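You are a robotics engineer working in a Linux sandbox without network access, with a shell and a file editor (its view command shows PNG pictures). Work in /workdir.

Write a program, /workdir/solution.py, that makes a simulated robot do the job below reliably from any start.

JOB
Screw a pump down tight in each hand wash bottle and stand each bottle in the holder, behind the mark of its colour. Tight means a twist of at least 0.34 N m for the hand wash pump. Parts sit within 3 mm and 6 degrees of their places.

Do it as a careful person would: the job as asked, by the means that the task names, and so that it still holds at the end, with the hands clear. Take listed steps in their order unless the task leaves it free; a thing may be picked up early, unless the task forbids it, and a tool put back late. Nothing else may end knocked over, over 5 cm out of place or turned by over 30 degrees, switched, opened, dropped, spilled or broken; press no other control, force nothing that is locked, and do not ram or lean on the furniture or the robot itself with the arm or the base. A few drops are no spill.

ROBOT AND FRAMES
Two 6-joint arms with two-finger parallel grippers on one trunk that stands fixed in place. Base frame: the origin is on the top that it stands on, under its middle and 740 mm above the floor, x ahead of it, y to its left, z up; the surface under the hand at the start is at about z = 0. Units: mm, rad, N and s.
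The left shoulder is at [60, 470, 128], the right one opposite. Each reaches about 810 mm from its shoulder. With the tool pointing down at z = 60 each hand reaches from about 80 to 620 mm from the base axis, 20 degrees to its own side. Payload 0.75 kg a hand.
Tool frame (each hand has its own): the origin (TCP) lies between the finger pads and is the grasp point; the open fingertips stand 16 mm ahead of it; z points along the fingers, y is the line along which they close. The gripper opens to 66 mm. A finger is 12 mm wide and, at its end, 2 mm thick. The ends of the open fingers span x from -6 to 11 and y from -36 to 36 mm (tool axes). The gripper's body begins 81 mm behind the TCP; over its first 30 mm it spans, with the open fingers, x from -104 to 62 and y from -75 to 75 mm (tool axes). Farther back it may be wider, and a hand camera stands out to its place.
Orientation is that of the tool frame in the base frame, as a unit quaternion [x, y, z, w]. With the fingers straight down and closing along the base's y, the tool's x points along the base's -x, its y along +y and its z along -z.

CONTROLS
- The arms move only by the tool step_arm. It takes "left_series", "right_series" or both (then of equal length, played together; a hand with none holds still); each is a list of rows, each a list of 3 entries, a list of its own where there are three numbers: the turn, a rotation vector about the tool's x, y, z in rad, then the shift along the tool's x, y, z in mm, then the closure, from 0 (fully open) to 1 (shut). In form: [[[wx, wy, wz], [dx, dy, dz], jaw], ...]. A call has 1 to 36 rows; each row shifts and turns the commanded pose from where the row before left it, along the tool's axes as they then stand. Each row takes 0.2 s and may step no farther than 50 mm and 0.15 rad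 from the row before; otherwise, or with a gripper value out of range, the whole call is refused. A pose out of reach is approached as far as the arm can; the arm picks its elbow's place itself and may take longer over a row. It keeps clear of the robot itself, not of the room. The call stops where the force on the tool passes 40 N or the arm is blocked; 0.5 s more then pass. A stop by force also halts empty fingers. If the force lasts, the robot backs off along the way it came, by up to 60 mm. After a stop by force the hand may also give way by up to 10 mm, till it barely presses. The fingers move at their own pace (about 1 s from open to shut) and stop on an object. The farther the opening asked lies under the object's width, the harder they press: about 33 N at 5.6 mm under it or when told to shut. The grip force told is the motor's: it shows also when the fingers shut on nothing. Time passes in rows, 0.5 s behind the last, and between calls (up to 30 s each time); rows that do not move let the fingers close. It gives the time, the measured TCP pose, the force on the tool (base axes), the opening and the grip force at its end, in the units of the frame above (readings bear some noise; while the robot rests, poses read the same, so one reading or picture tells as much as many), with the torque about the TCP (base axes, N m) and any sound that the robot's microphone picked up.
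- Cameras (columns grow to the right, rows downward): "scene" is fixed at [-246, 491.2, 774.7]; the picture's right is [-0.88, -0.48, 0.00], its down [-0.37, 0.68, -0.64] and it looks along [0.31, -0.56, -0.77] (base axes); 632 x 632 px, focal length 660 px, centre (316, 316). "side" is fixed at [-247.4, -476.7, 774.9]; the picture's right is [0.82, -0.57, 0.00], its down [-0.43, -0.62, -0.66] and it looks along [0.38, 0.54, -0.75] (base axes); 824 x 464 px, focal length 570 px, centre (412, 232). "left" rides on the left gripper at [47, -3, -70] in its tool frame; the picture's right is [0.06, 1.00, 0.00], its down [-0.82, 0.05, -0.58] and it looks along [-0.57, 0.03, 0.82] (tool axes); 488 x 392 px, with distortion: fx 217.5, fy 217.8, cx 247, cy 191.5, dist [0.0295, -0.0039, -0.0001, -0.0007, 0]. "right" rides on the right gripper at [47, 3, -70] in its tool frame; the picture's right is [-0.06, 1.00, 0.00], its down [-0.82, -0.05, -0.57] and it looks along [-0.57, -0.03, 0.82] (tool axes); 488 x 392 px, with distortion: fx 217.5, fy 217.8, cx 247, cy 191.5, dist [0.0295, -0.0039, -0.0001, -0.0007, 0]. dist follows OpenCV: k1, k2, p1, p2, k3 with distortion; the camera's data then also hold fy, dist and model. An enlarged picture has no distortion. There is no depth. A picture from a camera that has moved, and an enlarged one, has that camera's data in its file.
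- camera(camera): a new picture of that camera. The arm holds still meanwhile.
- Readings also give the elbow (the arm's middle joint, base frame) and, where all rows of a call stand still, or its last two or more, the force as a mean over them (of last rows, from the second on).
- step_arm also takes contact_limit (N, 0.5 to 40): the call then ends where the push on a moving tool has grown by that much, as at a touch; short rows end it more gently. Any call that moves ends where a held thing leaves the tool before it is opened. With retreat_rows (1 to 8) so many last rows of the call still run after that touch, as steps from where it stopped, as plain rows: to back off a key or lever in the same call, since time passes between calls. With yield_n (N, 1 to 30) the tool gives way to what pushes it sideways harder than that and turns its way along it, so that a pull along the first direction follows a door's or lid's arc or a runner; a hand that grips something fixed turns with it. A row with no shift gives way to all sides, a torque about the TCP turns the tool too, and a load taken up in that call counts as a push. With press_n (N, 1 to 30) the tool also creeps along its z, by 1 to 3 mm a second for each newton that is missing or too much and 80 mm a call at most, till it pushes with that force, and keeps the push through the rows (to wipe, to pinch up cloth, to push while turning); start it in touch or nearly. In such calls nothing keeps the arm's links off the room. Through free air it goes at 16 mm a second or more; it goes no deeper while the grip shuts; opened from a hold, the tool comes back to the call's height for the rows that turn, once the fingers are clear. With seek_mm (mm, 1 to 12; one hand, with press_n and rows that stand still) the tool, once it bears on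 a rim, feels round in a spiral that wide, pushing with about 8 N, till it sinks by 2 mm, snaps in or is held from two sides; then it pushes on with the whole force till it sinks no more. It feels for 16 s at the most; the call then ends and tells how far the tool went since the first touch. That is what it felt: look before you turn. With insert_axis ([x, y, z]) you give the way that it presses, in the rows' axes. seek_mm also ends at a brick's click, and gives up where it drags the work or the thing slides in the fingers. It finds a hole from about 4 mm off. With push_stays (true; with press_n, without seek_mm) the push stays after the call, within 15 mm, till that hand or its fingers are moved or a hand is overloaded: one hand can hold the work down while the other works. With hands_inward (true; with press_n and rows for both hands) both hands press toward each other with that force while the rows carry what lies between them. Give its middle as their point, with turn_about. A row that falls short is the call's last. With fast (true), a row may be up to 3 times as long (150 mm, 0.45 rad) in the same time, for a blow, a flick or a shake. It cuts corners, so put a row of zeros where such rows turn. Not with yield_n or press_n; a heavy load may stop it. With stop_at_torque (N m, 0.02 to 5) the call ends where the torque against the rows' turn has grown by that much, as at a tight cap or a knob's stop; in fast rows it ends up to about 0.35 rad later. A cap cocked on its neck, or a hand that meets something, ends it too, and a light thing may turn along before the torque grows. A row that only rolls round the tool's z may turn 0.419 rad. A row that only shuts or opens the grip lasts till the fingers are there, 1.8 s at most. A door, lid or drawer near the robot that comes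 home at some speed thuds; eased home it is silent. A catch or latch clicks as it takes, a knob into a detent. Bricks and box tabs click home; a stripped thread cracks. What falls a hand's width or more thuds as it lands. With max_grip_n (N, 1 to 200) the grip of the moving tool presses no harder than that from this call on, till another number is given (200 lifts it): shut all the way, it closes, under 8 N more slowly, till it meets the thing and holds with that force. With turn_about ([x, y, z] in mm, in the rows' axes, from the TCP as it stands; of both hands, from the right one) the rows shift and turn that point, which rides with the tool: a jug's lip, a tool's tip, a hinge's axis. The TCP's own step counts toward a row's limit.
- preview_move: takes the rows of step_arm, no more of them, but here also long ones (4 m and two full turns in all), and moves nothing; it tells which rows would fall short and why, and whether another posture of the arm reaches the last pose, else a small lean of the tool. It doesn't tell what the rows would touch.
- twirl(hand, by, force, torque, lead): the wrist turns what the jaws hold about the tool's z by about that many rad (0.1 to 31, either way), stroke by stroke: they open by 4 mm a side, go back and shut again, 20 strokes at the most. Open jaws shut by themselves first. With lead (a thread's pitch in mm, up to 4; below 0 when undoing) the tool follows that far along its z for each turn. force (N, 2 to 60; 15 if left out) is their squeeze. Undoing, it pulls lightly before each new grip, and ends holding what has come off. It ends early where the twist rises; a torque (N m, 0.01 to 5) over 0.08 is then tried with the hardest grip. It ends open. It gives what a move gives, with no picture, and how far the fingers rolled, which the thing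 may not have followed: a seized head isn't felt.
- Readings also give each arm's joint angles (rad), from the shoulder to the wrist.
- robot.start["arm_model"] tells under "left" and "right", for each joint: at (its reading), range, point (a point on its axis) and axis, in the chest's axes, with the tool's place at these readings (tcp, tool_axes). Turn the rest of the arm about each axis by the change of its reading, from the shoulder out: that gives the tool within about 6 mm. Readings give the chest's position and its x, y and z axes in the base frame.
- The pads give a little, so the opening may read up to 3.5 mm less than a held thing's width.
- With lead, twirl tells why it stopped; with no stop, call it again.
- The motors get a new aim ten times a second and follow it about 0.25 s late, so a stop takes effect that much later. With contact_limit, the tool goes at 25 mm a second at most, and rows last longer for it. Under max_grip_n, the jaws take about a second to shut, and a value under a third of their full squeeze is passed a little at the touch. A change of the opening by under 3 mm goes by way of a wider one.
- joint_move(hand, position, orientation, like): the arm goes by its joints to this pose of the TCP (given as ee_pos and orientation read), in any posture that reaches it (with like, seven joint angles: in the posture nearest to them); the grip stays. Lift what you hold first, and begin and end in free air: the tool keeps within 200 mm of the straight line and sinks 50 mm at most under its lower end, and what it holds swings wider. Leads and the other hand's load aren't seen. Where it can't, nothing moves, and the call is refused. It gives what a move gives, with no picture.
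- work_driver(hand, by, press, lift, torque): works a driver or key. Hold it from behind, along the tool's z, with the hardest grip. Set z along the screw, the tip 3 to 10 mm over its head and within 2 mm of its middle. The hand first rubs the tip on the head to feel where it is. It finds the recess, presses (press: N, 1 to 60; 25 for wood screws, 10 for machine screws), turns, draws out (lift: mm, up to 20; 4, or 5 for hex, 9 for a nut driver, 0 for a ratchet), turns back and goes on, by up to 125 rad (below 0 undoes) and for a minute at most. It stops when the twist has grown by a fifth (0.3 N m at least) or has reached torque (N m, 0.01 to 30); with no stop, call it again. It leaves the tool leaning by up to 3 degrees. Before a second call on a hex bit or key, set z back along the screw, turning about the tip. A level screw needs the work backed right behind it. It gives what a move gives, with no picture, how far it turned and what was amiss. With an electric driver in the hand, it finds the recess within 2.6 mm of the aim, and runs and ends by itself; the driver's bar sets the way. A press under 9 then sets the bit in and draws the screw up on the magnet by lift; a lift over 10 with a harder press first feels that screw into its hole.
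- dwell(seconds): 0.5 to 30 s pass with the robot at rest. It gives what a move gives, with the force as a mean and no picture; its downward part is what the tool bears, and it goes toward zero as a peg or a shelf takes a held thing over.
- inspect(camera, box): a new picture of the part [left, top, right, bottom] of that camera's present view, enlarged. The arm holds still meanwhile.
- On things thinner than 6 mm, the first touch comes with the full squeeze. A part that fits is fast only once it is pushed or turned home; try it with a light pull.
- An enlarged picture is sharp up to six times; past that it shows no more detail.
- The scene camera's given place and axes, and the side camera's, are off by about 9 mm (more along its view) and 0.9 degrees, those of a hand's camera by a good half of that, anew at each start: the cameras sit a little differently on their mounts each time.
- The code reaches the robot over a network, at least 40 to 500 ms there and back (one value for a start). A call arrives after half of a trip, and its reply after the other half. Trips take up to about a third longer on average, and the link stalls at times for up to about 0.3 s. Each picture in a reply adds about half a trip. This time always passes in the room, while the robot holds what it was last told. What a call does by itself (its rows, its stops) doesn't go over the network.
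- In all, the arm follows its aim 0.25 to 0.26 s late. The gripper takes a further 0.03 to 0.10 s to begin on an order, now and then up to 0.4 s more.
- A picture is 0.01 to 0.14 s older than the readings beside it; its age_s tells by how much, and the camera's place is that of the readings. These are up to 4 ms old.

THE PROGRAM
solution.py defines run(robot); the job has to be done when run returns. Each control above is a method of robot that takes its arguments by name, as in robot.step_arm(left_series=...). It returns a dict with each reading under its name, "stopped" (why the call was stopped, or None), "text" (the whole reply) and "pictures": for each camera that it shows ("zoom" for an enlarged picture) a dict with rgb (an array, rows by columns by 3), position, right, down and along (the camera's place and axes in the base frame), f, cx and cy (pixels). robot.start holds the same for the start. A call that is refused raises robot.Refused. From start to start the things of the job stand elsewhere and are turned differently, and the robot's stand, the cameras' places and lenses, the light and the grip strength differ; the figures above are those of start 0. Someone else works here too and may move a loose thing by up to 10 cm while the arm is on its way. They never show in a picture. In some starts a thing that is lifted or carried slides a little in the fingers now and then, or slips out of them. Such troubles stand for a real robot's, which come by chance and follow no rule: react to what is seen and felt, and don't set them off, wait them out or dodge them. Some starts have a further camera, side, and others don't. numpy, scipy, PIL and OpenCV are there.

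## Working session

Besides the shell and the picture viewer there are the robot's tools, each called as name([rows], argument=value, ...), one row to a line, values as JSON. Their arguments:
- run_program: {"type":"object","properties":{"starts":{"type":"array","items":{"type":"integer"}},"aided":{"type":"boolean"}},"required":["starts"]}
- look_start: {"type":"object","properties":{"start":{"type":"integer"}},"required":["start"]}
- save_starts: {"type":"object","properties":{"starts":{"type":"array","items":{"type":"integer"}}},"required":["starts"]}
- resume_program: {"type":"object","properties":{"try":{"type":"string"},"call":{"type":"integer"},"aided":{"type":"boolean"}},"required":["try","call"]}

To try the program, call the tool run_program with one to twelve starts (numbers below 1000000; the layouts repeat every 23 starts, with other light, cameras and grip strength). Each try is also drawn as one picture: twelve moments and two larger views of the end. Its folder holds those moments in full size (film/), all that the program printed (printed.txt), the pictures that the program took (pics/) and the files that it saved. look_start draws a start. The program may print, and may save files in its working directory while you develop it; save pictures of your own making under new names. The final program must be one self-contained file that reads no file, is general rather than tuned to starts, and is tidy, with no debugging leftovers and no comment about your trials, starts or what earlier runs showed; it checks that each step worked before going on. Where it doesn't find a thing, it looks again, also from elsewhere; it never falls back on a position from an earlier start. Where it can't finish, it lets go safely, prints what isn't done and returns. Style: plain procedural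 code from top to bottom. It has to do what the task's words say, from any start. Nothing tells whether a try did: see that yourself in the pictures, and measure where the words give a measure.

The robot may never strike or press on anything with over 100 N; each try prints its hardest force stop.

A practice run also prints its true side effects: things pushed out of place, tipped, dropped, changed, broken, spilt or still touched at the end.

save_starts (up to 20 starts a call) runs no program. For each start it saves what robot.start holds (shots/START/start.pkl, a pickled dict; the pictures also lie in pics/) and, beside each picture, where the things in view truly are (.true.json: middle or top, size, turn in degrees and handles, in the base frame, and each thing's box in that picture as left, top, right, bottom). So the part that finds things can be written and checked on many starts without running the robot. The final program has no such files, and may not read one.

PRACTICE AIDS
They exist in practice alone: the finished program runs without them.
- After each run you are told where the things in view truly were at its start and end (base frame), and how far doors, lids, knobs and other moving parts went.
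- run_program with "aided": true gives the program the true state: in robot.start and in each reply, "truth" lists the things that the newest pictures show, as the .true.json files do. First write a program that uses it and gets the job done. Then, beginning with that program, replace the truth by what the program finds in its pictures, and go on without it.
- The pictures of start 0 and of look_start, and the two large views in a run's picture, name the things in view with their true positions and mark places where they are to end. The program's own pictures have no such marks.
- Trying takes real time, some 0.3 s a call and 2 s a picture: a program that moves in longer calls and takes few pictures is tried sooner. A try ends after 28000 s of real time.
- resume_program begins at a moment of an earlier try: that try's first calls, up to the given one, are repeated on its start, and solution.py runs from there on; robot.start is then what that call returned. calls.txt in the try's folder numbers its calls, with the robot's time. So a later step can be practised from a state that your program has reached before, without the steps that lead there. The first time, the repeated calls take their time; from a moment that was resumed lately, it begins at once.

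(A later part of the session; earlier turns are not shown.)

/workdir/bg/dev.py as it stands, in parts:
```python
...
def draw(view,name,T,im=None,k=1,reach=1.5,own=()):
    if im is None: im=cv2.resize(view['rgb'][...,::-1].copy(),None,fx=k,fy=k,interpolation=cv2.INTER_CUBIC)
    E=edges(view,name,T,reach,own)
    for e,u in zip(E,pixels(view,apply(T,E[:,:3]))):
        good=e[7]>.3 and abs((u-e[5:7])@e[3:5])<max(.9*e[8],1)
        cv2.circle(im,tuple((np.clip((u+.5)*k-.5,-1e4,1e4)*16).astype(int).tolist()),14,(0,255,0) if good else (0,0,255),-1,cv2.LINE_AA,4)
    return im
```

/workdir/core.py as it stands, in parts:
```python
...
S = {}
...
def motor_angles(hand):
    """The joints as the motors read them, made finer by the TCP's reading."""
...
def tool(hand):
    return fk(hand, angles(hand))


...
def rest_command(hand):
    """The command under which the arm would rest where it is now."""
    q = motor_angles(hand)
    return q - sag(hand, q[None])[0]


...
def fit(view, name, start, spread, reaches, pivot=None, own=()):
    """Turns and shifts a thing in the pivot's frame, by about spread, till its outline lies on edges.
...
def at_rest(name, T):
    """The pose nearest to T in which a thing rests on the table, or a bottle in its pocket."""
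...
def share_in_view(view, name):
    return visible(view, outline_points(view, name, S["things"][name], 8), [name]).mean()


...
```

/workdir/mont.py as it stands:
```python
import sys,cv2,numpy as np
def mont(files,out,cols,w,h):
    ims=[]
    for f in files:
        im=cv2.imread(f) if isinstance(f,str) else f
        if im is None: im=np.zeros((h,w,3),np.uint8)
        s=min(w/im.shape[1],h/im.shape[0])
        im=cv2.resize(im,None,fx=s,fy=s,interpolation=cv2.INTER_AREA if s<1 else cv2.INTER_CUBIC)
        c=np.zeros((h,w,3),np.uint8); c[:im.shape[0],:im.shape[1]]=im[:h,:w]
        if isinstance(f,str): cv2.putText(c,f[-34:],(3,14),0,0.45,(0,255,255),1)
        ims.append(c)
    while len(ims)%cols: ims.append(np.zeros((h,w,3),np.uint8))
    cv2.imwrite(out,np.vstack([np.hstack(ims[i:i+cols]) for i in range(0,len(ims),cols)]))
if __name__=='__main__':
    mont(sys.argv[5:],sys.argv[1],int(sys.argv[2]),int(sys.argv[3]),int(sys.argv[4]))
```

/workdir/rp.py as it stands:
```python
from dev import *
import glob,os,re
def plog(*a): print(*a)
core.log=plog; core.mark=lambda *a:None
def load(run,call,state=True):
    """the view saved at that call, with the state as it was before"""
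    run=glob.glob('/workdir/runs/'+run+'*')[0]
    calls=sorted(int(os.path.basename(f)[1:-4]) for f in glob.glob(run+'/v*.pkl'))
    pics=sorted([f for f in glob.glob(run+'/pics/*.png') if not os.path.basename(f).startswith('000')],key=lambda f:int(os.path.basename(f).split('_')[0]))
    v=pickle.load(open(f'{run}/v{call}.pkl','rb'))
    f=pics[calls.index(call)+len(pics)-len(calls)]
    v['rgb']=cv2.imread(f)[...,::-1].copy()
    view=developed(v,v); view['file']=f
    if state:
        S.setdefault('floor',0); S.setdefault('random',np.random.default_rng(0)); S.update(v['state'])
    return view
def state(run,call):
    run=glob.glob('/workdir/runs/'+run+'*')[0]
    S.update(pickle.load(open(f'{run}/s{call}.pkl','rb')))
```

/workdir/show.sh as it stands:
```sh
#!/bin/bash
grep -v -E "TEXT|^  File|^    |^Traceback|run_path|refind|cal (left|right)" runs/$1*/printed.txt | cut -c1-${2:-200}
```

run_program(starts=[0,2,4,5,7,33])

```text
start 0: the program ran to its end; ended at 847 s after 467 calls; force stops 0; side effects: none; picture: runs/022_start0/film.png
truly, at the start (base frame, mm): bottle holder middle [193.0, -36.0, 14.0], turned -76.0 degrees; hand wash bottle middle [36.0, -140.0, 56.0], turned -24.0 degrees; hand wash bottle middle [130.0, 126.0, 56.0], turned -89.0 degrees; hand wash pump middle [80.0, 261.0, 11.0], turned -131.0 degrees; hand wash pump middle [124.0, -269.0, 11.0], turned -79.0 degrees; hand wash leaflet middle [433.0, -50.0, 133.0], turned -79.0 degrees
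truly, at the end (base frame, mm): bottle holder middle [193.0, -36.0, 14.0], turned -76.0 degrees; hand wash bottle middle [185.0, 12.0, 64.0], turned -111.0 degrees; hand wash bottle middle [209.0, -79.0, 64.0], turned -40.0 degrees; hand wash pump middle [212.0, -92.0, 80.0], turned -76.0 degrees; hand wash pump middle [188.0, -2.0, 80.0], turned -76.0 degrees
93, -3.142]"]
 820.5 #451    TEXT ["left joints allow a turn about the tool's z of: [2.967, -3.142]"]
 821.6 #452    TEXT ["left joints allow a turn about the tool's z of: [2.967, -3.142]"]
 822.9 #453    TEXT ["left joints allow a turn about the tool's z of: [2.793, -3.142]"]
 823.9 #453 over [-0.01 -0.6  29.29] F [-0.3  3.8 -4.4] M [-0.05 -0.03  0.02] w 29.80 33.20
 823.9 #454    TEXT ["left joints allow a turn about the tool's z of: [2.793, -3.142]"]
 826.8 #454 into [-1.21 -0.49 11.44] F [ 2.1 -9.1  0.8] M [ 0.03 -0.04  0.04] w 29.80 32.60
 826.8 #455 in hand purple bottle [-0.04 -0.02  0.05  0.01  0.04 -0.02] [204.67 -80.86  18.46] 0.88 146 F [ 2.1 -9.1  0.8] M [ 0.03 -0.04  0.04] w 29.80 32.60
 826.8 #456    TEXT ["left joints allow a turn about the tool's z of: [2.793, -3.142]"]
 828.9 #457    TEXT ["left joints allow a turn about the tool's z of: [2.793, -3.142]"]
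 830.0 #458    TEXT ["left joints allow a turn about the tool's z of: [2.793, -3.142]"]
 831.0 #459    TEXT ["left joints allow a turn about the tool's z of: [2.793, -3.142]"]
 832.1 #460    TEXT ["left joints allow a turn about the tool's z of: [2.967, -3.142]"]
 833.8 #460 down [-0.17  0.84  1.73] F [ 1.4 -4.2  0.8] M [ 0.13  0.05 -0.05] w 29.80 33.20
 833.8 #461    TEXT ["left joints allow a turn about the tool's z of: [2.967, -3.142]"]
 834.9 #462    TEXT ["left joints allow a turn about the tool's z of: [2.967, -3.142]"]
 835.7 #463    TEXT ["left joints allow a turn about the tool's z of: [2.967, -3.142]"]
 838.6 #464 sight left purple bottle ([205.07 -79.84   7.77] [-0.5  -0.3   0.77] 0.89 182)
 838.6 #464 MARK stood purple bottle cpu 71 {'leaflet': [430.7, -45.1, -1.2], 'holder': [188.5, -35.8, 0.1], 'blue bottle': [181.7, 11.3, 7.5], 'purple bottle': [205.1, -79.8, 7.8]}
 838.6 #465    TEXT ["left joints allow a turn about the tool's z of: [1.745, -4.189]"]
 843.7 #466    refind left holder ([1.31 1.2  0.14] 0.94 175)
 843.7 #466    refind left blue bottle ([-0.9   2.42 -0.51] 0.69 236)
 843.7 #466    refind left purple bottle ([-0.26  1.15 -0.74] 0.77 175)
 843.7 #467    refind right leaflet ([-0.66 -1.86  1.17] 0.89 73)
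 843.7 #467    refind right holder ([-1.94 -3.01 -0.24] 0.98 214)
 843.7 #467    refind right purple bottle ([-0.79  0.19 -0.04] 0.86 220)
Both pumps are tight and both bottles stand in the holder.
 843.7 #467 MARK end cpu 75 {'leaflet': [430.0, -46.9, 0.0], 'holder': [187.8, -37.6, -0.0], 'blue bottle': [180.8, 13.8, 7.0], 'purple bottle': [204.0, -78.5, 7.0]}

start 2: the program ran to its end; ended at 1031 s after 534 calls; force stops 0; side effects: none; picture: runs/022_start2/film.png
truly, at the start (base frame, mm): bottle holder middle [183.0, 46.0, 14.0], turned -85.0 degrees; hand wash bottle middle [124.0, -102.0, 56.0], turned -83.0 degrees; hand wash bottle middle [3.0, 129.0, 56.0], turned -106.0 degrees; hand wash pump middle [171.0, 280.0, 11.0], turned -124.0 degrees; hand wash pump middle [122.0, -230.0, 11.0], turned -55.0 degrees; hand wash leaflet middle [425.0, -21.0, 133.0], turned -97.0 degrees
truly, at the end (base frame, mm): bottle holder middle [183.0, 46.0, 14.0], turned -85.0 degrees; hand wash bottle middle [185.0, 94.0, 64.0], turned 168.0 degrees; hand wash bottle middle [191.0, 1.0, 64.0], turned -66.0 degrees; hand wash pump middle [193.0, -13.0, 80.0], turned -85.0 degrees; hand wash pump middle [186.0, 80.0, 80.0], turned -85.0 degrees
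 TEXT ["right joints allow a turn about the tool's z of: [3.316, -2.618]"]
1004.8 #518    TEXT ["right joints allow a turn about the tool's z of: [3.316, -2.618]"]
1005.9 #519    TEXT ["right joints allow a turn about the tool's z of: [3.316, -2.618]"]
1007.0 #520    TEXT ["right joints allow a turn about the tool's z of: [3.316, -2.618]"]
1008.0 #520 over [ 0.01 -2.34 20.98] F [ 0.9  3.2 -0.7] M [ 0.02 -0.01  0.01] w 30.10 31.40
1008.0 #521    TEXT ["right joints allow a turn about the tool's z of: [3.316, -2.618]"]
1010.4 #521 into [-1.52 -1.45  9.95] F [ 0.1  1.4 -3.3] M [ 0.03 -0.03 -0.02] w 30.10 31.20
1010.4 #522 in hand blue bottle [ 0.14 -0.54  0.09  0.1  -0.03  0.01] [185.42  91.32  16.93] 0.85 141 F [ 0.1  1.4 -3.3] M [ 0.03 -0.03 -0.02] w 30.10 31.20
1010.4 #523    TEXT ["right joints allow a turn about the tool's z of: [3.316, -2.618]"]
1012.5 #524    TEXT ["right joints allow a turn about the tool's z of: [3.316, -2.618]"]
1013.6 #525    TEXT ["right joints allow a turn about the tool's z of: [3.316, -2.618]"]
1014.7 #526    TEXT ["right joints allow a turn about the tool's z of: [3.316, -2.618]"]
1016.6 #526 down [ 0.62 -0.36  0.36] F [1.1 0.2 7.1] M [-0.3  -0.08 -0.03] w 30.10 31.20
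1016.6 #527    TEXT ["right joints allow a turn about the tool's z of: [3.316, -2.618]"]
1017.7 #528    TEXT ["right joints allow a turn about the tool's z of: [3.316, -2.618]"]
1018.6 #529    TEXT ["right joints allow a turn about the tool's z of: [3.316, -2.618]"]
1021.5 #530 sight right blue bottle ([187.36  91.26   7.5 ] [ 0.01 -0.14  0.5 ] 0.87 173)
1021.5 #530 MARK stood blue bottle cpu 77 {'leaflet': [426.4, -22.1, -0.5], 'holder': [184.4, 44.0, 0.1], 'blue bottle': [187.4, 91.3, 7.5], 'purple bottle': [192.3, -1.8, 7.2]}
1021.5 #531    TEXT ["right joints allow a turn about the tool's z of: [4.189, -1.745]"]
1026.8 #532    TEXT ["right joints allow a turn about the tool's z of: [4.189, -1.745]"]
1027.9 #533    refind left leaflet ([ -0.13 -11.84   1.48] 0.95 81)
1027.9 #533    refind left holder ([-0.34  0.12  0.26] 1.00 222)
1027.9 #533    refind left blue bottle ([-0.28 -0.2  -0.48] 0.77 231)
1027.9 #533    refind left purple bottle ([-1.11 -0.63 -0.17] 0.78 195)
1027.9 #534    refind right purple bottle ([ 0.09  2.34 -0.07] 0.81 242)
Both pumps are tight and both bottles stand in the holder.
1027.9 #534 MARK end cpu 81 {'leaflet': [426.3, -33.9, 1.0], 'holder': [184.0, 44.1, 0.4], 'blue bottle': [187.1, 91.1, 7.0], 'purple bottle': [191.3, -0.1, 7.0]}

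start 4: the program ran to its end; ended at 796 s after 345 calls; force stops 0; side effects: none; picture: runs/022_start4/film.png
truly, at the start (base frame, mm): bottle holder middle [145.0, 80.0, 14.0], turned -80.0 degrees; hand wash bottle middle [143.0, -130.0, 56.0], turned 62.0 degrees; hand wash bottle middle [178.0, 231.0, 56.0], turned -79.0 degrees; hand wash pump middle [28.0, 319.0, 11.0], turned -116.0 degrees; hand wash pump middle [219.0, -245.0, 11.0], turned -78.0 degrees; hand wash leaflet middle [455.0, 113.0, 133.0], turned -82.0 degrees
truly, at the end (base frame, mm): bottle holder middle [145.0, 80.0, 14.0], turned -80.0 degrees; hand wash bottle middle [142.0, -129.0, 56.0], turned 55.0 degrees; hand wash bottle middle [178.0, 231.0, 56.0], turned -79.0 degrees; hand wash pump middle [28.0, 319.0, 11.0], turned -116.0 degrees; hand wash pump middle [143.0, -142.0, 72.0], turned -84.0 degrees; hand wash leaflet middle [455.0, 113.0, 133.0], turned -82.0 degrees
 1809, in run
    work()
    ~~~~^^
  File "solution.py", line 1795, in work
    fit_pump(bottle)
    ~~~~~~~~^^^^^^^^
  File "solution.py", line 1699, in fit_pump
    shift(pump, clearing_spots(bottle, pump, top), [LOW_CARRY, HIGH_CARRY])
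    ~~~~~^^^^^^^^^^^^^^^^^^^^^^^^^^^^^^^^^^^^^^^^^^^^^^^^^^^^^^^^^^^^^^^^^^
  File "solution.py", line 1497, in shift
    pick(hand, name, grip)
    ~~~~^^^^^^^^^^^^^^^^^^
  File "solution.py", line 1402, in pick
    take(hand, name, lambda T: T @ grip, AJAR, 24.5 if open_bottle else 30.5)
    ~~~~^^^^^^^^^^^^^^^^^^^^^^^^^^^^^^^^^^^^^^^^^^^^^^^^^^^^^^^^^^^^^^^^^^^^^
  File "solution.py", line 1387, in take
    travel(hand, ik(hand, before(70))[0])
    ~~~~~~^^^^^^^^^^^^^^^^^^^^^^^^^^^^^^^
  File "solution.py", line 482, in travel
    run_legs(hand, route(hand, [angles(hand), goal], margin, skip), speed)
    ~~~~~~~~^^^^^^^^^^^^^^^^^^^^^^^^^^^^^^^^^^^^^^^^^^^^^^^^^^^^^^^^^^^^^^
  File "solution.py", line 474, in run_legs
    settle(hand, legs[-1][-1], 3.0)
    ~~~~~~^^^^^^^^^^^^^^^^^^^^^^^^^
  File "solution.py", line 267, in settle
    raise Trouble(f"the {hand} arm does not get to where it is sent")
<run_path>.Trouble: the left arm does not get to where it is sent
 780.7 #339 MARK trouble cpu 88 {'leaflet': [453.5, 106.7, 0.0], 'holder': [144.1, 78.4, 0.1], 'blue bottle': [135.8, -130.6, 0.0], 'purple bottle': [178.1, 228.2, 0.0], 'second pump': [2.7, 346.6, 15.9]}
 780.7 #340    TEXT ["left joints allow a turn about the tool's z of: [0.175, -0.873]"]
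 781.8 #341    TEXT ["left joints allow a turn about the tool's z of: [0.175, -0.873]"]
 782.9 #342    TEXT ["left joints allow a turn about the tool's z of: [5.061, -0.873]"]
 785.6 #343    TEXT ["left joints allow a turn about the tool's z of: [2.094, -3.84]"]
 793.0 #344    TEXT ["left joints allow a turn about the tool's z of: [1.92, -4.014]"]
 794.3 #345    TEXT ["left joints allow a turn about the tool's z of: [1.92, -4.014]"]
 795.6 #345 MARK let go cpu 88 {'leaflet': [453.5, 106.7, 0.0], 'holder': [144.1, 78.4, 0.1], 'blue bottle': [135.8, -130.6, 0.0], 'purple bottle': [178.1, 228.2, 0.0], 'second pump': [2.7, 346.6, 15.9]}
Not done: the blue bottle is not in the holder.
Not done: the purple bottle has no tight pump.
Not done: the purple bottle is not in the holder.
 795.6 #345 MARK end cpu 88 {'leaflet': [453.5, 106.7, 0.0], 'holder': [144.1, 78.4, 0.1], 'blue bottle': [135.8, -130.6, 0.0], 'purple bottle': [178.1, 228.2, 0.0], 'second pump': [2.7, 346.6, 15.9]}

start 5: the program ran to its end; ended at 950 s after 518 calls; force stops 0; side effects: none; picture: runs/022_start5/film.png
truly, at the start (base frame, mm): bottle holder middle [180.0, -56.0, 14.0], turned 141.0 degrees; hand wash bottle middle [21.0, -135.0, 56.0], turned -62.0 degrees; hand wash bottle middle [25.0, 102.0, 56.0], turned -101.0 degrees; hand wash pump middle [105.0, 202.0, 11.0], turned -86.0 degrees; hand wash pump middle [126.0, -280.0, 11.0], turned -104.0 degrees; hand wash leaflet middle [445.0, -15.0, 133.0], turned -97.0 degrees
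truly, at the end (base frame, mm): bottle holder middle [180.0, -56.0, 14.0], turned 141.0 degrees; hand wash bottle middle [214.0, -91.0, 64.0], turned 143.0 degrees; hand wash bottle middle [139.0, -31.0, 64.0], turned 152.0 degrees; hand wash pump middle [129.0, -22.0, 80.0], turned 140.0 degrees; hand wash pump middle [203.0, -82.0, 80.0], turned 140.0 degrees
4.72 -1.3 ] 0.81 94)
 916.9 #502 in hand purple bottle [ 0.03 -0.01 -0.07  0.05  0.03 -0.01] [133.08 -31.87  42.24] 0.82 130 F [-1.4  4.9 -2.8] M [ 0.04 -0.01  0.07] w 29.90 32.90
 916.9 #503    TEXT ["left joints allow a turn about the tool's z of: [3.665, -2.269]"]
 921.3 #504    TEXT ["left joints allow a turn about the tool's z of: [3.665, -2.269]"]
 922.3 #504 over [-0.68  0.23 24.92] F [-1.1  7.6 -3.5] M [-0.05  0.01 -0.05] w 29.90 32.80
 922.3 #505    TEXT ["left joints allow a turn about the tool's z of: [3.665, -2.269]"]
 924.6 #505 into [-0.   -2.17 14.15] F [ 0.9 -5.  -0.1] M [ 0.02  0.04 -0.03] w 29.90 33.20
 924.6 #506 in hand purple bottle [ 0.18 -0.01  0.01 -0.05 -0.12 -0.23] [133.97 -32.84  21.39] 0.80 128 F [ 0.9 -5.  -0.1] M [ 0.02  0.04 -0.03] w 29.90 33.20
 924.6 #507    TEXT ["left joints allow a turn about the tool's z of: [3.665, -2.269]"]
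 926.7 #508    TEXT ["left joints allow a turn about the tool's z of: [3.665, -2.269]"]
 928.5 #508 down [-0.11 -1.64  1.63] F [-0.9 -1.6  8.7] M [ 0.28  0.07 -0.07] w 29.90 33.00
 928.5 #509    TEXT ["left joints allow a turn about the tool's z of: [3.665, -2.269]"]
 929.4 #510    TEXT ["left joints allow a turn about the tool's z of: [3.665, -2.269]"]
 930.2 #511    TEXT ["left joints allow a turn about the tool's z of: [3.665, -2.269]"]
 933.0 #512 sight left purple bottle ([134.39 -31.76   7.61] [0.28 0.14 0.61] 0.89 162)
 933.0 #512 MARK stood purple bottle cpu 81 {'leaflet': [439.4, -7.0, -0.2], 'holder': [174.8, -55.7, 0.1], 'blue bottle': [208.9, -91.4, 7.5], 'purple bottle': [134.4, -31.8, 7.6]}
 933.0 #513    TEXT ["left joints allow a turn about the tool's z of: [1.745, -4.189]"]
 938.0 #514    refind left leaflet ([  2.04 -10.72   1.15] 0.95 93)
 938.0 #514    refind left blue bottle ([ 0.53  0.28 -0.54] 0.81 250)
 938.0 #514    refind left purple bottle ([-0.46 -0.45 -0.58] 0.82 164)
 938.0 #515    refind right blue bottle ([-2.07  0.91  0.01] 0.75 248)
 938.0 #515    refind right purple bottle ([-1.79  1.93 -0.03] 0.73 251)
 938.0 #516    TEXT ["right joints allow a turn about the tool's z of: [5.061, -0.873]"]
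 945.8 #517    refind right holder ([ 1.13 -0.52 -0.12] 0.85 271)
 945.8 #518    TEXT ["right joints allow a turn about the tool's z of: [4.189, -1.92]"]
Both pumps are tight and both bottles stand in the holder.
 950.4 #518 MARK end cpu 84 {'leaflet': [441.5, -17.7, 0.9], 'holder': [175.9, -56.2, -0.0], 'blue bottle': [207.4, -90.2, 7.0], 'purple bottle': [132.1, -30.3, 7.0]}

start 7: the program ran to its end; ended at 887 s after 419 calls; force stops 0; side effects: none; picture: runs/022_start7/film.png
truly, at the start (base frame, mm): bottle holder middle [220.0, 145.0, 14.0], turned -88.0 degrees; hand wash bottle middle [68.0, 93.0, 56.0], turned 51.0 degrees; hand wash bottle middle [65.0, 215.0, 56.0], turned 43.0 degrees; hand wash pump middle [206.0, 359.0, 11.0], turned -137.0 degrees; hand wash pump middle [193.0, -104.0, 11.0], turned -107.0 degrees
truly, at the end (base frame, mm): bottle holder middle [220.0, 145.0, 14.0], turned -88.0 degrees; hand wash bottle middle [225.0, 192.0, 64.0], turned -32.0 degrees; hand wash bottle middle [228.0, 97.0, 64.0], turned 87.0 degrees; hand wash pump middle [228.0, 84.0, 80.0], turned -88.0 degrees; hand wash pump middle [225.0, 178.0, 80.0], turned -88.0 degrees
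175]"]
 854.7 #402 in hand purple bottle [-0.27  0.28  0.16 -0.05 -0.01 -0.2 ] [223.85  98.63  42.48] 0.81 123 F [-1.2  4.2 -2.7] M [-0.07  0.01 -0.06] w 29.90 32.40
 854.7 #404    refind right leaflet ([ 0.66 19.55  0.74] 0.94 88)
 854.7 #405    refind side holder ([ 0.74 -0.8   0.06] 0.90 232)
 854.7 #405    refind side blue bottle ([ 0.12 -2.88 -0.16] 0.82 229)
 854.7 #406 in hand purple bottle [-0.02  0.01  0.03  0.01 -0.01 -0.01] [223.81  98.6   42.49] 0.80 124 F [-1.2  4.2 -2.7] M [-0.07  0.01 -0.06] w 29.90 32.40
 854.7 #407    TEXT ["left joints allow a turn about the tool's z of: [5.76, -0.175]"]
 861.0 #408    TEXT ["left joints allow a turn about the tool's z of: [5.76, -0.175]"]
 862.4 #408 over [ 0.22 -0.03 25.42] F [-0.3 -0.6 -0.7] M [-0.02 -0.04 -0.04] w 29.90 32.60
 862.4 #409    TEXT ["left joints allow a turn about the tool's z of: [5.76, -0.175]"]
 865.1 #409 into [ 0.52 -0.39 14.61] F [-0.7 -0.8  0.2] M [0.03 0.06 0.01] w 29.90 33.50
 865.1 #410 in hand purple bottle [ 0.44 -0.13 -0.38 -0.05  0.07  0.22] [224.93  98.84  21.4 ] 0.79 122 F [-0.7 -0.8  0.2] M [0.03 0.06 0.01] w 29.90 33.50
 865.1 #411    TEXT ["left joints allow a turn about the tool's z of: [5.76, -0.349]"]
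 868.0 #412    TEXT ["left joints allow a turn about the tool's z of: [5.76, -0.349]"]
 870.1 #412 down [-0.23 -0.82  1.77] F [-0.6  0.2 12.3] M [0.31 0.03 0.01] w 29.90 32.90
 870.1 #413    TEXT ["left joints allow a turn about the tool's z of: [5.76, -0.349]"]
 872.4 #414    TEXT ["left joints allow a turn about the tool's z of: [5.76, -0.349]"]
 873.5 #415    TEXT ["left joints allow a turn about the tool's z of: [5.76, -0.349]"]
 876.6 #416 sight left purple bottle ([223.24  98.28   7.63] [-0.15  0.21  0.63] 0.79 172)
 876.6 #416 MARK stood purple bottle cpu 71 {'leaflet': [446.9, 18.7, -2.3], 'holder': [216.0, 146.1, 0.1], 'blue bottle': [220.0, 192.5, 7.2], 'purple bottle': [223.2, 98.3, 7.6]}
 876.6 #417    TEXT ["left joints allow a turn about the tool's z of: [1.745, -4.189]"]
 885.2 #418    refind left leaflet ([1.09 8.96 3.47] 0.94 77)
 885.2 #418    refind left holder ([ 0.63 -0.51  0.29] 0.98 251)
 885.2 #418    refind left blue bottle ([ 0.55 -1.11 -0.16] 0.82 225)
 885.2 #418    refind left purple bottle ([ 0.53 -2.68 -0.61] 0.81 201)
Both pumps are tight and both bottles stand in the holder.
 885.2 #419 MARK end cpu 72 {'leaflet': [448.0, 27.7, 1.2], 'holder': [216.6, 145.6, 0.4], 'blue bottle': [220.5, 191.4, 7.0], 'purple bottle': [223.8, 95.6, 7.0]}

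start 33: the program ran to its end; ended at 1016 s after 555 calls; force stops 0; side effects: none; picture: runs/022_start33/film.png
truly, at the start (base frame, mm): bottle holder middle [185.0, 23.0, 14.0], turned -82.0 degrees; hand wash bottle middle [170.0, -152.0, 56.0], turned 174.0 degrees; hand wash bottle middle [15.0, 145.0, 56.0], turned -94.0 degrees; hand wash pump middle [130.0, 207.0, 11.0], turned -89.0 degrees; hand wash pump middle [144.0, -302.0, 11.0], turned -48.0 degrees; hand wash leaflet middle [381.0, 108.0, 133.0], turned -87.0 degrees
truly, at the end (base frame, mm): bottle holder middle [185.0, 23.0, 14.0], turned -82.0 degrees; hand wash bottle middle [183.0, 73.0, 64.0], turned 68.0 degrees; hand wash bottle middle [197.0, -21.0, 64.0], turned -47.0 degrees; hand wash pump middle [199.0, -34.0, 80.0], turned -82.0 degrees; hand wash pump middle [185.0, 60.0, 80.0], turned -82.0 degrees; hand wash leaflet middle [381.0, 108.0, 133.0], turned -87.0 degrees
lder ([-0.43 -1.91 -0.67] 0.95 259)
 987.1 #539    refind side purple bottle ([ 1.49  1.1  -0.55] 0.67 221)
 987.1 #540 in hand blue bottle [-0.06  0.01  0.16 -0.01  0.01 -0.  ] [180.73  72.82  42.62] 0.74 134 F [-1.2 -6.9 -3.5] M [0.04 0.03 0.03] w 29.80 32.80
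 987.1 #541    TEXT ["right joints allow a turn about the tool's z of: [0.175, -5.76]"]
 992.2 #542    TEXT ["right joints allow a turn about the tool's z of: [0.175, -5.76]"]
 993.2 #543    TEXT ["right joints allow a turn about the tool's z of: [0.175, -5.76]"]
 994.3 #544    TEXT ["right joints allow a turn about the tool's z of: [0.175, -5.76]"]
 995.4 #544 over [-0.2  -0.38 24.22] F [ 0.6  0.8 -2.6] M [0.06 0.01 0.04] w 29.80 33.30
 995.4 #545    TEXT ["right joints allow a turn about the tool's z of: [0.175, -5.76]"]
 997.8 #545 into [ 0.38  0.93 13.91] F [ 1.9  6.5 -0.9] M [-0.02 -0.03  0.02] w 29.80 33.00
 997.8 #546 in hand blue bottle [-0.15 -0.06 -0.28 -0.    0.12  0.12] [181.22  73.65  20.78] 0.84 134 F [ 1.9  6.5 -0.9] M [-0.02 -0.03  0.02] w 29.80 33.00
 997.8 #547    TEXT ["right joints allow a turn about the tool's z of: [0.175, -5.76]"]
1000.1 #548    TEXT ["right joints allow a turn about the tool's z of: [0.175, -5.76]"]
1002.0 #548 down [-0.89  1.45  0.47] F [-0.1  2.6  2.5] M [-0.14 -0.04 -0.09] w 29.80 33.40
1002.0 #549    TEXT ["right joints allow a turn about the tool's z of: [0.175, -5.76]"]
1003.0 #550    TEXT ["right joints allow a turn about the tool's z of: [0.175, -5.76]"]
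1003.9 #551    TEXT ["right joints allow a turn about the tool's z of: [0.175, -5.76]"]
1006.7 #552 sight right blue bottle ([178.9   73.79   7.4 ] [-0.53 -0.42  0.4 ] 0.84 191)
1006.7 #552 MARK stood blue bottle cpu 101 {'leaflet': [377.7, 105.6, 1.4], 'holder': [181.2, 24.9, 0.1], 'purple bottle': [193.2, -19.9, 7.6], 'blue bottle': [178.9, 73.8, 7.4]}
1006.7 #553    TEXT ["right joints allow a turn about the tool's z of: [4.189, -1.745]"]
1014.5 #554    refind left leaflet ([-0.25 -0.16 -0.01] 0.94 104)
1014.5 #554    refind left holder ([-0.43  0.01  0.18] 0.97 205)
1014.5 #554    refind left blue bottle ([ 0.1   0.15 -0.38] 0.73 234)
1014.5 #554    refind left purple bottle ([-0.29 -1.74 -0.58] 0.81 165)
1014.5 #555    refind right purple bottle ([ 0.03  4.19 -0.02] 0.73 247)
Both pumps are tight and both bottles stand in the holder.
1014.5 #555 MARK end cpu 104 {'leaflet': [377.5, 105.5, 1.4], 'holder': [180.8, 24.9, 0.3], 'purple bottle': [192.9, -17.4, 7.0], 'blue bottle': [179.0, 73.9, 7.0]}
```

```bash
cd /workdir; grep -c . bg/j.out; grep FAIL bg/j.out | cut -c1-250; for s in 0 2 4 5 7 33; do echo "== $s"; ./show.sh 022_start${s}/../022_start$s 170 2>/dev/null | head -0; grep -E "Trouble|MOVED|STOP|circle|TIGHT|SHIFT|STATION|While" runs/022_start$s/printed.txt | grep -v -E "raise|run_path" | cut -c1-170; done
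```

```text
69
10 <holder 130 29> | first pump r h8 (130,-285) | ST(175,-195) | blue r h8 (175,-195) | ST(235,195) | [m4] | purple l h8 (235,195) | FAIL the left arm finds no free way @fit_pump>shift>carry>level_route>route jump 0.14 sim 247s cpu 38s
== 0
 177.1 #64 STATION blue bottle second pump right [ 280. -240.    0.] -1.63
 177.1 #64 SHIFT blue bottle right [ 280. -240.    0.] 8.00 True
 419.6 #204 TIGHT blue bottle 0.52 0.41 107.47
 435.9 #209 SHIFT first pump left [220.  300.   15.8] 8.00 True
 476.8 #235 STATION purple bottle first pump left [115. 180.   0.] 2.45
 481.1 #236 SHIFT purple bottle left [115. 180.   0.] 8.00 True
 711.7 #382 TIGHT purple bottle 0.51 0.40 106.78
 725.5 #387 SHIFT blue bottle right [182.51  11.73   7.  ] 41.00 True
 776.3 #422 SHIFT purple bottle left [205.74 -80.38   7.  ] 41.00 True
== 2
Trouble: the right arm does not get to where it is sent
 350.9 #128 SHIFT first pump left [205.  315.   15.8] 8.00 True
 400.2 #155 STATION purple bottle first pump left [ 40. 255.   0.] 1.96
 405.3 #157 SHIFT purple bottle left [ 40. 255.   0.] 8.00 True
 636.2 #299 TIGHT purple bottle 0.53 0.40 108.76
 654.1 #305 STATION blue bottle second pump right [ 220. -180.    0.] -1.93
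 654.1 #305 SHIFT blue bottle right [ 220. -180.    0.] 8.00 True
 770.4 #376 circle 1.50
 774.9 #378 circle 2.50
 893.2 #451 TIGHT blue bottle 0.61 0.41 108.27
 908.8 #456 SHIFT purple bottle left [193.69  -2.98   7.  ] 41.00 True
 962.6 #494 SHIFT blue bottle right [186.72  91.76   7.  ] 41.00 True
== 4
 180.4 #63 STATION blue bottle first pump right [ 137.33 -130.29    0.  ] -2.64
 398.6 #174 TIGHT blue bottle 0.53 0.42 107.95
 421.1 #181 SHIFT second pump left [ 10.  285.   15.8] 8.00 True
Trouble: the left arm does not get to where it is sent
 469.8 #203 SHIFT second pump left [ 10.  285.   15.8] 8.00 True
Trouble: the left arm does not get to where it is sent
 523.4 #226 SHIFT second pump left [ -5.  300.   15.8] 8.00 True
Trouble: the left arm does not get to where it is sent
 575.4 #248 SHIFT second pump left [ 10.  285.   15.8] 8.00 True
Trouble: the left arm does not get to where it is sent
 624.5 #270 SHIFT second pump left [ 10.  285.   15.8] 8.00 True
Trouble: the left arm does not get to where it is sent
 672.8 #290 SHIFT second pump left [ 10.  285.   15.8] 8.00 True
Trouble: the left arm does not get to where it is sent
 709.8 #309 SHIFT second pump left [ 10.  285.   15.8] 8.00 True
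Trouble: the left arm does not get to where it is sent
 760.7 #331 SHIFT second pump left [ 10.  285.   15.8] 8.00 True
Trouble: the left arm does not get to where it is sent
== 5
Trouble: the left arm does not get to where it is sent
 286.4 #102 STATION purple bottle second pump left [145. 150.   0.] 2.39
 286.4 #102 SHIFT purple bottle left [145. 150.   0.] 8.00 True
Trouble: the purple bottle is not where it was
 359.4 #148 SHIFT first pump right [ 205.  -315.    15.8] 8.00 True
 403.0 #178 STATION blue bottle first pump right [  25. -240.    0.] -1.98
 409.6 #179 SHIFT blue bottle right [  25. -240.    0.] 8.00 True
 621.3 #317 TIGHT blue bottle 0.60 0.41 107.57
 639.0 #323 STATION purple bottle second pump left [144.39 151.67   0.  ] 2.40
 714.6 #372 circle 1.50
 826.1 #445 TIGHT purple bottle 0.50 0.40 106.56
 839.1 #450 SHIFT blue bottle right [207.92 -90.22   7.  ] 41.00 True
 882.2 #481 SHIFT purple bottle left [134.23 -30.27   7.  ] 41.00 True
== 7
 174.5 #60 STATION blue bottle first pump right [265. -45.   0.] -1.91
 174.5 #60 SHIFT blue bottle right [265. -45.   0.] 8.00 True
 463.7 #200 TIGHT blue bottle 0.60 0.41 108.02
 480.6 #205 SHIFT second pump left [295.  360.   15.8] 8.00 True
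 523.5 #229 STATION purple bottle second pump left [ 60.32 215.67   0.  ] 1.93
 742.3 #346 TIGHT purple bottle 0.60 0.40 106.78
 759.6 #351 SHIFT blue bottle left [220.   193.82   7.  ] 41.00 True
 824.5 #388 SHIFT purple bottle left [223.62  98.89   7.  ] 41.00 True
== 33
 178.3 #70 SHIFT second pump right [ 265.  -330.    15.8] 8.00 True
 233.6 #95 STATION blue bottle second pump right [ 160. -225.    0.] -1.31
 238.7 #96 SHIFT blue bottle right [ 160. -225.    0.] 8.00 True
 455.8 #230 TIGHT blue bottle 0.59 0.41 107.75
 479.1 #237 SHIFT first pump left [115.  270.   15.8] 8.00 True
 534.0 #269 SHIFT first pump left [115.  270.   15.8] 8.00 True
 577.7 #296 SHIFT first pump left [115.  270.   15.8] 8.00 True
Trouble: there is no place to work on the purple bottle
 624.4 #327 SHIFT first pump left [190.  330.   15.8] 8.00 True
 664.0 #351 STATION purple bottle first pump left [ 55. 240.   0.] 1.82
 670.3 #352 SHIFT purple bottle left [ 55. 240.   0.] 8.00 True
 885.7 #479 TIGHT purple bottle 0.54 0.40 107.13
 903.2 #484 SHIFT purple bottle left [193.7 -21.3   7. ] 41.00 True
 948.2 #516 SHIFT blue bottle right [180.33  72.75   7.  ] 41.00 True
```

```bash
cd /workdir && grep -n -B14 "^Trouble" runs/022_start4/printed.txt | head -24 | cut -c1-420; echo; grep -n -B8 "^Trouble" runs/022_start2/printed.txt | cut -c1-420;  echo; grep -n -B7 "^Trouble" runs/022_start5/printed.txt | cut -c1-420
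```

```text
238- 421.1 #181 SHIFT second pump left [ 10.  285.   15.8] 8.00 True
239- 421.1 #182    TEXT ["left joints allow a turn about the tool's z of: [1.92, -4.014]"]
240- 424.9 #183    TEXT ["left joints allow a turn about the tool's z of: [1.92, -4.014]"]
241- 426.0 #184    TEXT ["left joints allow a turn about the tool's z of: [3.316, -2.618]"]
242- 430.4 #185    refind left holder ([-0.05 -1.2   0.31] 0.92 368)
243- 430.4 #185    refind left second pump ([ 1.27 -0.1   0.3 ] 0.96 209)
244- 430.4 #186    refind right purple bottle ([-0.37 -1.86 -0.06] 0.93 154)
245- 430.4 #187    refind scene leaflet ([ 2.67  5.22 -3.57] 0.99 120)
246- 430.4 #187    refind scene blue bottle ([-0.73  2.39  0.02] 0.85 223)
247- 430.4 #188    TEXT ["left hand out of reach, approached as far as the arm can: row 19 (row 19: the arm would meet the robot's body; short by 9.0 mm and 0.035 rad)", "left joints allow a turn about the tool's z of: [0.0, -0.698]"]
248- 437.5 #189    TEXT ["left hand out of reach, approached as far as the arm can: row 1 (row 1: the arm would meet the robot's body; short by 10.0 mm and 0.052 rad)", "left joints allow a turn about the tool's z of: [0.0, -0.698]"]
249- 438.7 #190    TEXT ["left hand out of reach, approached as far as the arm can: row 1 (row 1: the arm would meet the robot's body; short by 10.0 mm and 0.052 rad)", "left joints allow a turn about the tool's z of: [0.0, -0.698]"]
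250- 439.8 #191    TEXT ["left hand out of reach, approached as far as the arm can: row 1 (row 1: the arm would meet the robot's body; short by 11.0 mm and 0.052 rad)", "left joints allow a turn about the tool's z of: [0.0, -0.698]"]
251- 440.9 #192    TEXT ["left hand out of reach, approached as far as the arm can: row 1 (row 1: the arm would meet the robot's body; short by 11.0 mm and 0.052 rad)", "left joints allow a turn about the tool's z of: [0.0, -0.698]"]
252:Trouble: the left arm does not get to where it is sent
--
296- 464.8 #203    TEXT ["left joints allow a turn about the tool's z of: [1.92, -4.014]"]
297- 469.8 #203 MARK surveyed cpu 45 {'leaflet': [452.7, 105.9, 0.4], 'holder': [143.3, 79.0, 0.1], 'blue bottle': [136.1, -130.1, 0.0], 'purple bottle': [177.4, 228.6, -0.0], 'second pump': [2.1, 346.9, 15.9]}
298- 469.8 #203 SHIFT second pump left [ 10.  285.   15.8] 8.00 True
299- 469.8 #204    TEXT ["left joints allow a turn about the tool's z of: [3.142, -2.793]"]
300- 476.7 #205    refind left purple bottle ([ 0.45 -0.43  0.07] 0.81 150)
301- 476.7 #205    refind left second pump ([ 0.89 -0.27 -0.03] 0.84 152)
302- 476.7 #206    refind right holder ([-0.32 -1.26 -0.16] 1.00 309)
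303- 476.7 #207    refind scene leaflet ([ 5.73  2.76 -2.5 ] 0.99 120)

61- 167.9 #62    TEXT ["right joints allow a turn about the tool's z of: [2.793, -3.142]"]
62- 169.0 #63    TEXT ["right joints allow a turn about the tool's z of: [2.793, -3.142]"]
63- 170.1 #64 cal right 0 0.97 [-0.21  0.82 -0.03] 1.41
64- 170.1 #65    TEXT ["right joints allow a turn about the tool's z of: [1.222, -4.712]"]
65- 174.8 #66    TEXT ["right joints allow a turn about the tool's z of: [1.222, -4.712]"]
66- 175.9 #67    TEXT ["right joints allow a turn about the tool's z of: [1.222, -4.712]"]
67- 176.9 #68    TEXT ["right joints allow a turn about the tool's z of: [1.222, -4.712]"]
68- 178.1 #69    TEXT ["right joints allow a turn about the tool's z of: [1.222, -4.712]"]
69:Trouble: the right arm does not get to where it is sent

34- 110.4 #35    TEXT ["left joints allow a turn about the tool's z of: [0.873, -5.061]"]
35- 111.4 #36 cal left 0 0.98 [ 0.26  0.11 -0.09] 1.31
36- 111.4 #37    TEXT ["left joints allow a turn about the tool's z of: [2.443, -3.491]"]
37- 115.7 #38    TEXT ["left joints allow a turn about the tool's z of: [2.443, -3.491]"]
38- 116.7 #39    TEXT ["left joints allow a turn about the tool's z of: [2.443, -3.491]"]
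39- 117.6 #40    TEXT ["left joints allow a turn about the tool's z of: [2.443, -3.491]"]
40- 118.6 #41    TEXT ["left joints allow a turn about the tool's z of: [2.443, -3.491]"]
41:Trouble: the left arm does not get to where it is sent
--
170- 334.4 #132    refind scene first pump ([ 1.42 -0.22 -0.04] 0.97 218)
171- 334.4 #133    TEXT ["right joints allow a turn about the tool's z of: [5.061, -0.873]"]
172- 337.7 #134 sight right purple bottle ([145.05 151.27   0.42] [0.24 0.12 0.58] 0.86 125)
173- 337.7 #135    TEXT ["right joints allow a turn about the tool's z of: [5.061, -0.873]"]
174- 339.9 #136    TEXT ["right joints allow a turn about the tool's z of: [5.061, -0.873]"]
175- 340.8 #137 sight right purple bottle ([144.27 151.97  -0.69] [-0.78  0.7  -1.11] 0.58 116)
176- 340.8 #138    refind right purple bottle None
177:Trouble: the purple bottle is not where it was
```

```bash
cd /workdir && grep -h "out of reach" runs/02[12]_*/printed.txt | sed 's/.*TEXT//' | sed 's/[0-9.]\+/N/g' | cut -c1-170 | sort | uniq -c | sort -rn | head; grep -c "out of reach" runs/02[12]_*/printed.txt; sed -n 64,70p runs/022_start2/calls.txt | cut -c1-300; cat > t.py <<'E'
from rp import *
import glob
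for run,call,h in (('022_start2',69,'right'),('022_start5',41,'left'),('022_start4',192,'left')):
    state(run,call); q=motor_angles(h); print(run,'q',q,'cmd',S[h]['command'],'rest',rest_command(h),'drag',S[h]['drag']*1000,tool(h)[:3,3],tool(h)[:3,2],S['now'][h+'_contact_force'],S['now'][h+'_torque'])
    print(S['now']['text'][-600:])
E
OPENBLAS_NUM_THREADS=1 python3 t.py
```

```text
     39  ["left hand out of reach, approached as far as the arm can: row N (row N: the arm would meet the robot's body; short by N mm and N rad)", "left joints allow a turn about
runs/021_start10/printed.txt:0
runs/021_start8/printed.txt:0
runs/022_start0/printed.txt:0
runs/022_start2/printed.txt:0
runs/022_start33/printed.txt:0
runs/022_start4/printed.txt:39
runs/022_start5/printed.txt:0
runs/022_start7/printed.txt:0
64 170.3 s camera
65 174.8 s step_arm
66 175.9 s step_arm
67 176.9 s step_arm
68 178.1 s step_arm
69 179.1 s step_arm
70 185.2 s step_arm
022_start2 q [1.3  0.78 0.28 0.23 1.96 1.74] cmd [1.31 0.77 0.26 0.23 1.97 1.73] rest [1.3  0.76 0.27 0.23 1.96 1.74] drag [ 3.54 -9.   -8.5  -0.58 -2.5   5.  ] [166.57  53.17 246.19] [-0.15  0.12 -0.98] [-0.5, -2.1, -1.9] [0.05, -0.05, -0.01]
h: 65.9
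left_grip_force: 0.1
left_joint angles: [0.281, -0.576, 0.0, 1.726, 0.225, 1.976, -1.175]
left_elbow: [-48.1, 500.3, 413.7]
right_ee_pos: [160.9, 58.7, 251.5]
right_orientation: [0.164, 0.979, 0.065, -0.101]
right_contact_force: [-0.5, -2.1, -1.9]
right_torque: [0.05, -0.05, -0.01]
right_grip_width: 65.7
right_grip_force: 0.1
right_joint angles: [1.302, 0.78, 0.0, 0.283, 0.234, 1.96, 1.735]
right_elbow: [127.9, -227.2, 295.7]
right joints allow a turn about the tool's z of: [1.222, -4.712]
chest position: [0.0, 0.1, 127.9]
chest axes: [[1.0, 0.0, 0.0], [0.0, 1.0, 0.0], [0.0, 0.0, 1.0]]
022_start5 q [ 1.35  0.83  0.31  0.01  1.93 -0.54] cmd [ 1.35  0.79  0.36  0.01  1.89 -0.53] rest [ 1.35  0.81  0.3   0.01  1.93 -0.54] drag [ 0.46 -9.    8.5  -3.78 -2.5   5.  ] [179.6  -64.07 208.24] [ 0.06 -0.03 -1.  ] [-1.3, 5.6, -1.6] [-0.04, -0.01, -0.1]
h: 65.9
left_grip_force: 0.0
left_joint angles: [1.347, 0.829, 0.0, 0.305, 0.012, 1.925, -0.538]
left_elbow: [118.3, 215.9, 290.6]
right_ee_pos: [209.8, -375.3, 341.7]
right_orientation: [-0.691, 0.711, 0.088, 0.093]
right_contact_force: [0.5, 0.9, 0.7]
right_torque: [0.0, -0.01, -0.07]
right_grip_width: 66.3
right_grip_force: 0.1
right_joint angles: [0.29, -0.595, 0.0, 1.735, 0.257, 1.904, -1.159]
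right_elbow: [-54.4, -503.9, 407.9]
left joints allow a turn about the tool's z of: [2.443, -3.491]
chest position: [0.1, -0.0, 128.0]
chest axes: [[1.0, 0.0, 0.0], [0.0, 1.0, 0.0], [0.0, 0.0, 1.0]]
022_start4 q [ 2.52 -0.56  2.57 -0.22  1.29  2.22] cmd [ 2.55 -0.58  2.6  -0.27  1.29  2.28] rest [ 2.52 -0.56  2.56 -0.22  1.29  2.22] drag [ 4.   -9.    8.5  -4.   -2.45  5.  ] [-28.84 356.45  94.46] [ 0.22 -0.1  -0.97] [-1.4, -0.8, 0.3] [-0.02, 0.06, 0.02]
d out of reach, approached as far as the arm can: row 1 (row 1: the arm would meet the robot's body; short by 11.0 mm and 0.052 rad)
right_ee_pos: [218.5, -372.4, 340.0]
right_orientation: [0.703, -0.7, -0.076, -0.1]
right_contact_force: [1.3, -1.0, 0.4]
right_torque: [-0.01, 0.02, 0.05]
right_grip_width: 45.1
right_grip_force: 0.1
right_joint angles: [0.309, -0.581, 0.0, 1.733, 0.237, 1.871, -1.183]
right_elbow: [-49.6, -503.9, 414.2]
left joints allow a turn about the tool's z of: [0.0, -0.698]
chest position: [0.1, -0.0, 128.0]
chest axes: [[1.0, 0.0, 0.0], [0.0, 1.0, 0.0], [0.0, 0.0, 1.0]]
```

```bash
cd /workdir && cat > t.py <<'E'
from rp import *
from mont import mont
ims=[]
for run,c,n in (('022_start5',134,'purple bottle'),('022_start5',137,'purple bottle'),('022_start5',138,'purple bottle'),('021_start10',127,'blue bottle'),('021_start10',130,'blue bottle'),('021_start8',392,'blue bottle')):
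    v=load(run,c); T=S['things'][n]; m=fit(v,n,at_rest(n,T),[0.005,0.005,0,20,20,.7],(16,11,7,4,2.5,1.5)); print(c,m[1:3],(m[0]-T)[:3,3],share_in_view(v,n))
    v['rgb']=np.clip(v['rgb']*1.6,0,255).astype(np.uint8)
    ims.append(draw(v,n,m[0],k=1.3))
mont(ims,'v/a.png',3,635,510)
E
OPENBLAS_NUM_THREADS=1 python3 t.py; sed -n '/479.1 #237 SHIFT/,/Trouble/p' runs/022_start33/printed.txt | grep -v -E "TEXT|refind" | cut -c1-150
```

```text
134 (np.float64(0.85725700334728), 125) [0.24 0.12 0.58] 1.0
137 (np.float64(0.5842474712393064), 116) [-0.78  0.7  -1.11] 1.0
138 (np.float64(0.48554024219685), 121) [-1.19  1.05 -0.87] 1.0
127 (np.float64(0.9566770995806769), 125) [0.96 0.12 0.54] 1.0
130 (np.float64(0.7557251908396947), 131) [-0.08 -0.21  1.49] 1.0
392 (np.float64(0.920982841634706), 132) [-0.34 -0.38  1.06] 1.0
 479.1 #237 SHIFT first pump left [115.  270.   15.8] 8.00 True
 494.6 #245 sight left first pump ([ 90.53 218.56  16.14] [-0.06 -0.51  0.25] 0.99 193)
 497.9 #248 sight left first pump ([ 90.16 219.09  15.54] [-0.37  0.53 -0.6 ] 0.99 182)
 504.8 #253 at grip [ 0.   -0.    0.    0.37 -2.11 -0.71]
 507.1 #255 gripped [ 0.   -0.    0.    0.   -2.68 -0.75] F [0.13 1.35 0.  ] M [0.05 0.05 0.02] w 30.30 32.90
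 508.8 #257 in hand first pump [ 2.21 -0.32 -1.19 -0.48 -2.58  0.18] [ 89.78 213.99  25.25] 0.98 157 F [-0.4  0.7 -1.7] M [-0.01  0.   -0.02] w 30.30 
 514.3 #261 in hand first pump [ 0.34  0.04 -0.1   0.04 -0.11 -0.12] [114.75 270.27  22.63] 1.00 158 F [ 0.  -1.1  1. ] M [0.   0.04 0.07] w 30.30 33.
 519.0 #264 down [ 0.13 -1.44 -0.6 ] F [ 0.9 -0.1  4.9] M [-0.03 -0.01 -0.05] w 30.30 32.90
 523.8 #268 sight left first pump ([115.45 268.5   15.74] [ 0.32 -0.06 -0.06] 0.99 193)
 534.0 #269 SHIFT first pump left [115.  270.   15.8] 8.00 True
 542.7 #275 sight left first pump ([115.52 268.47  15.84] [ 0.07 -0.03  0.09] 0.99 194)
 545.3 #277 sight left first pump ([115.22 268.36  15.59] [-0.3  -0.11 -0.25] 1.00 183)
 551.4 #281 at grip [ 0.01  0.    0.    0.1  -0.81 -0.34]
 553.3 #283 gripped [ 0.    0.    0.    0.35 -0.41  0.31] F [0.67 0.52 4.71] M [ 0.   -0.01 -0.07] w 30.40 33.10
 555.0 #285 in hand first pump [ 0.28 -0.11 -0.14  0.22 -0.78  0.29] [114.14 267.5   24.58] 1.00 155 F [-0.7 -0.4 -2.5] M [-0.04  0.    0.06] w 30.40 
 556.9 #287 in hand first pump [-0.09  0.02 -0.02  0.01 -0.03 -0.04] [114.48 270.13  24.73] 1.00 157 F [-0.8 -3.  -0.7] M [0.02 0.03 0.1 ] w 30.40 33.
 560.7 #289 down [-0.6   2.44 -0.66] F [-1.5  4.2 16.5] M [ 0.11  0.08 -0.05] w 30.40 33.60
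 565.6 #293 sight left first pump ([114.49 272.79  15.78] [ 0.09  0.35 -0.02] 0.99 195)
 577.7 #296 SHIFT first pump left [115.  270.   15.8] 8.00 True
 586.2 #302 sight left first pump ([114.21 272.74  15.99] [-0.29 -0.05  0.21] 0.99 195)
 588.7 #304 sight left first pump ([114.41 272.67  15.92] [ 0.2  -0.07 -0.07] 1.00 189)
 592.7 #306 at grip [0.   0.   0.   0.55 0.34 0.31]
 594.6 #308 gripped [-0.   -0.   -0.01  0.41  0.85  0.35] F [ 0.37 -1.33 -0.09] M [-0.05 -0.02 -0.01] w 30.00 33.30
 596.2 #310 in hand first pump [-0.01 -0.43 -0.05  0.08  0.42  0.25] [114.95 271.11  23.91] 1.00 162 F [-0.3  0.1 -3.4] M [-0.05 -0.03  0.  ] w 30.00 
 598.2 #312 in hand first pump [ 0.11 -0.01  0.04 -0.    0.08  0.02] [113.47 269.58  24.18] 1.00 162 F [-0.7  1.7  0.7] M [ 0.01  0.04 -0.07] w 30.00 
 601.7 #314 down [-0.8  -0.59 -0.22] F [-0.6  0.6  9. ] M [ 0.13 -0.06  0.02] w 30.00 33.00
 606.5 #318 sight left first pump ([114.13 269.69  15.92] [-0.07  0.29  0.12] 0.99 195)
Trouble: there is no place to work on the purple bottle
```

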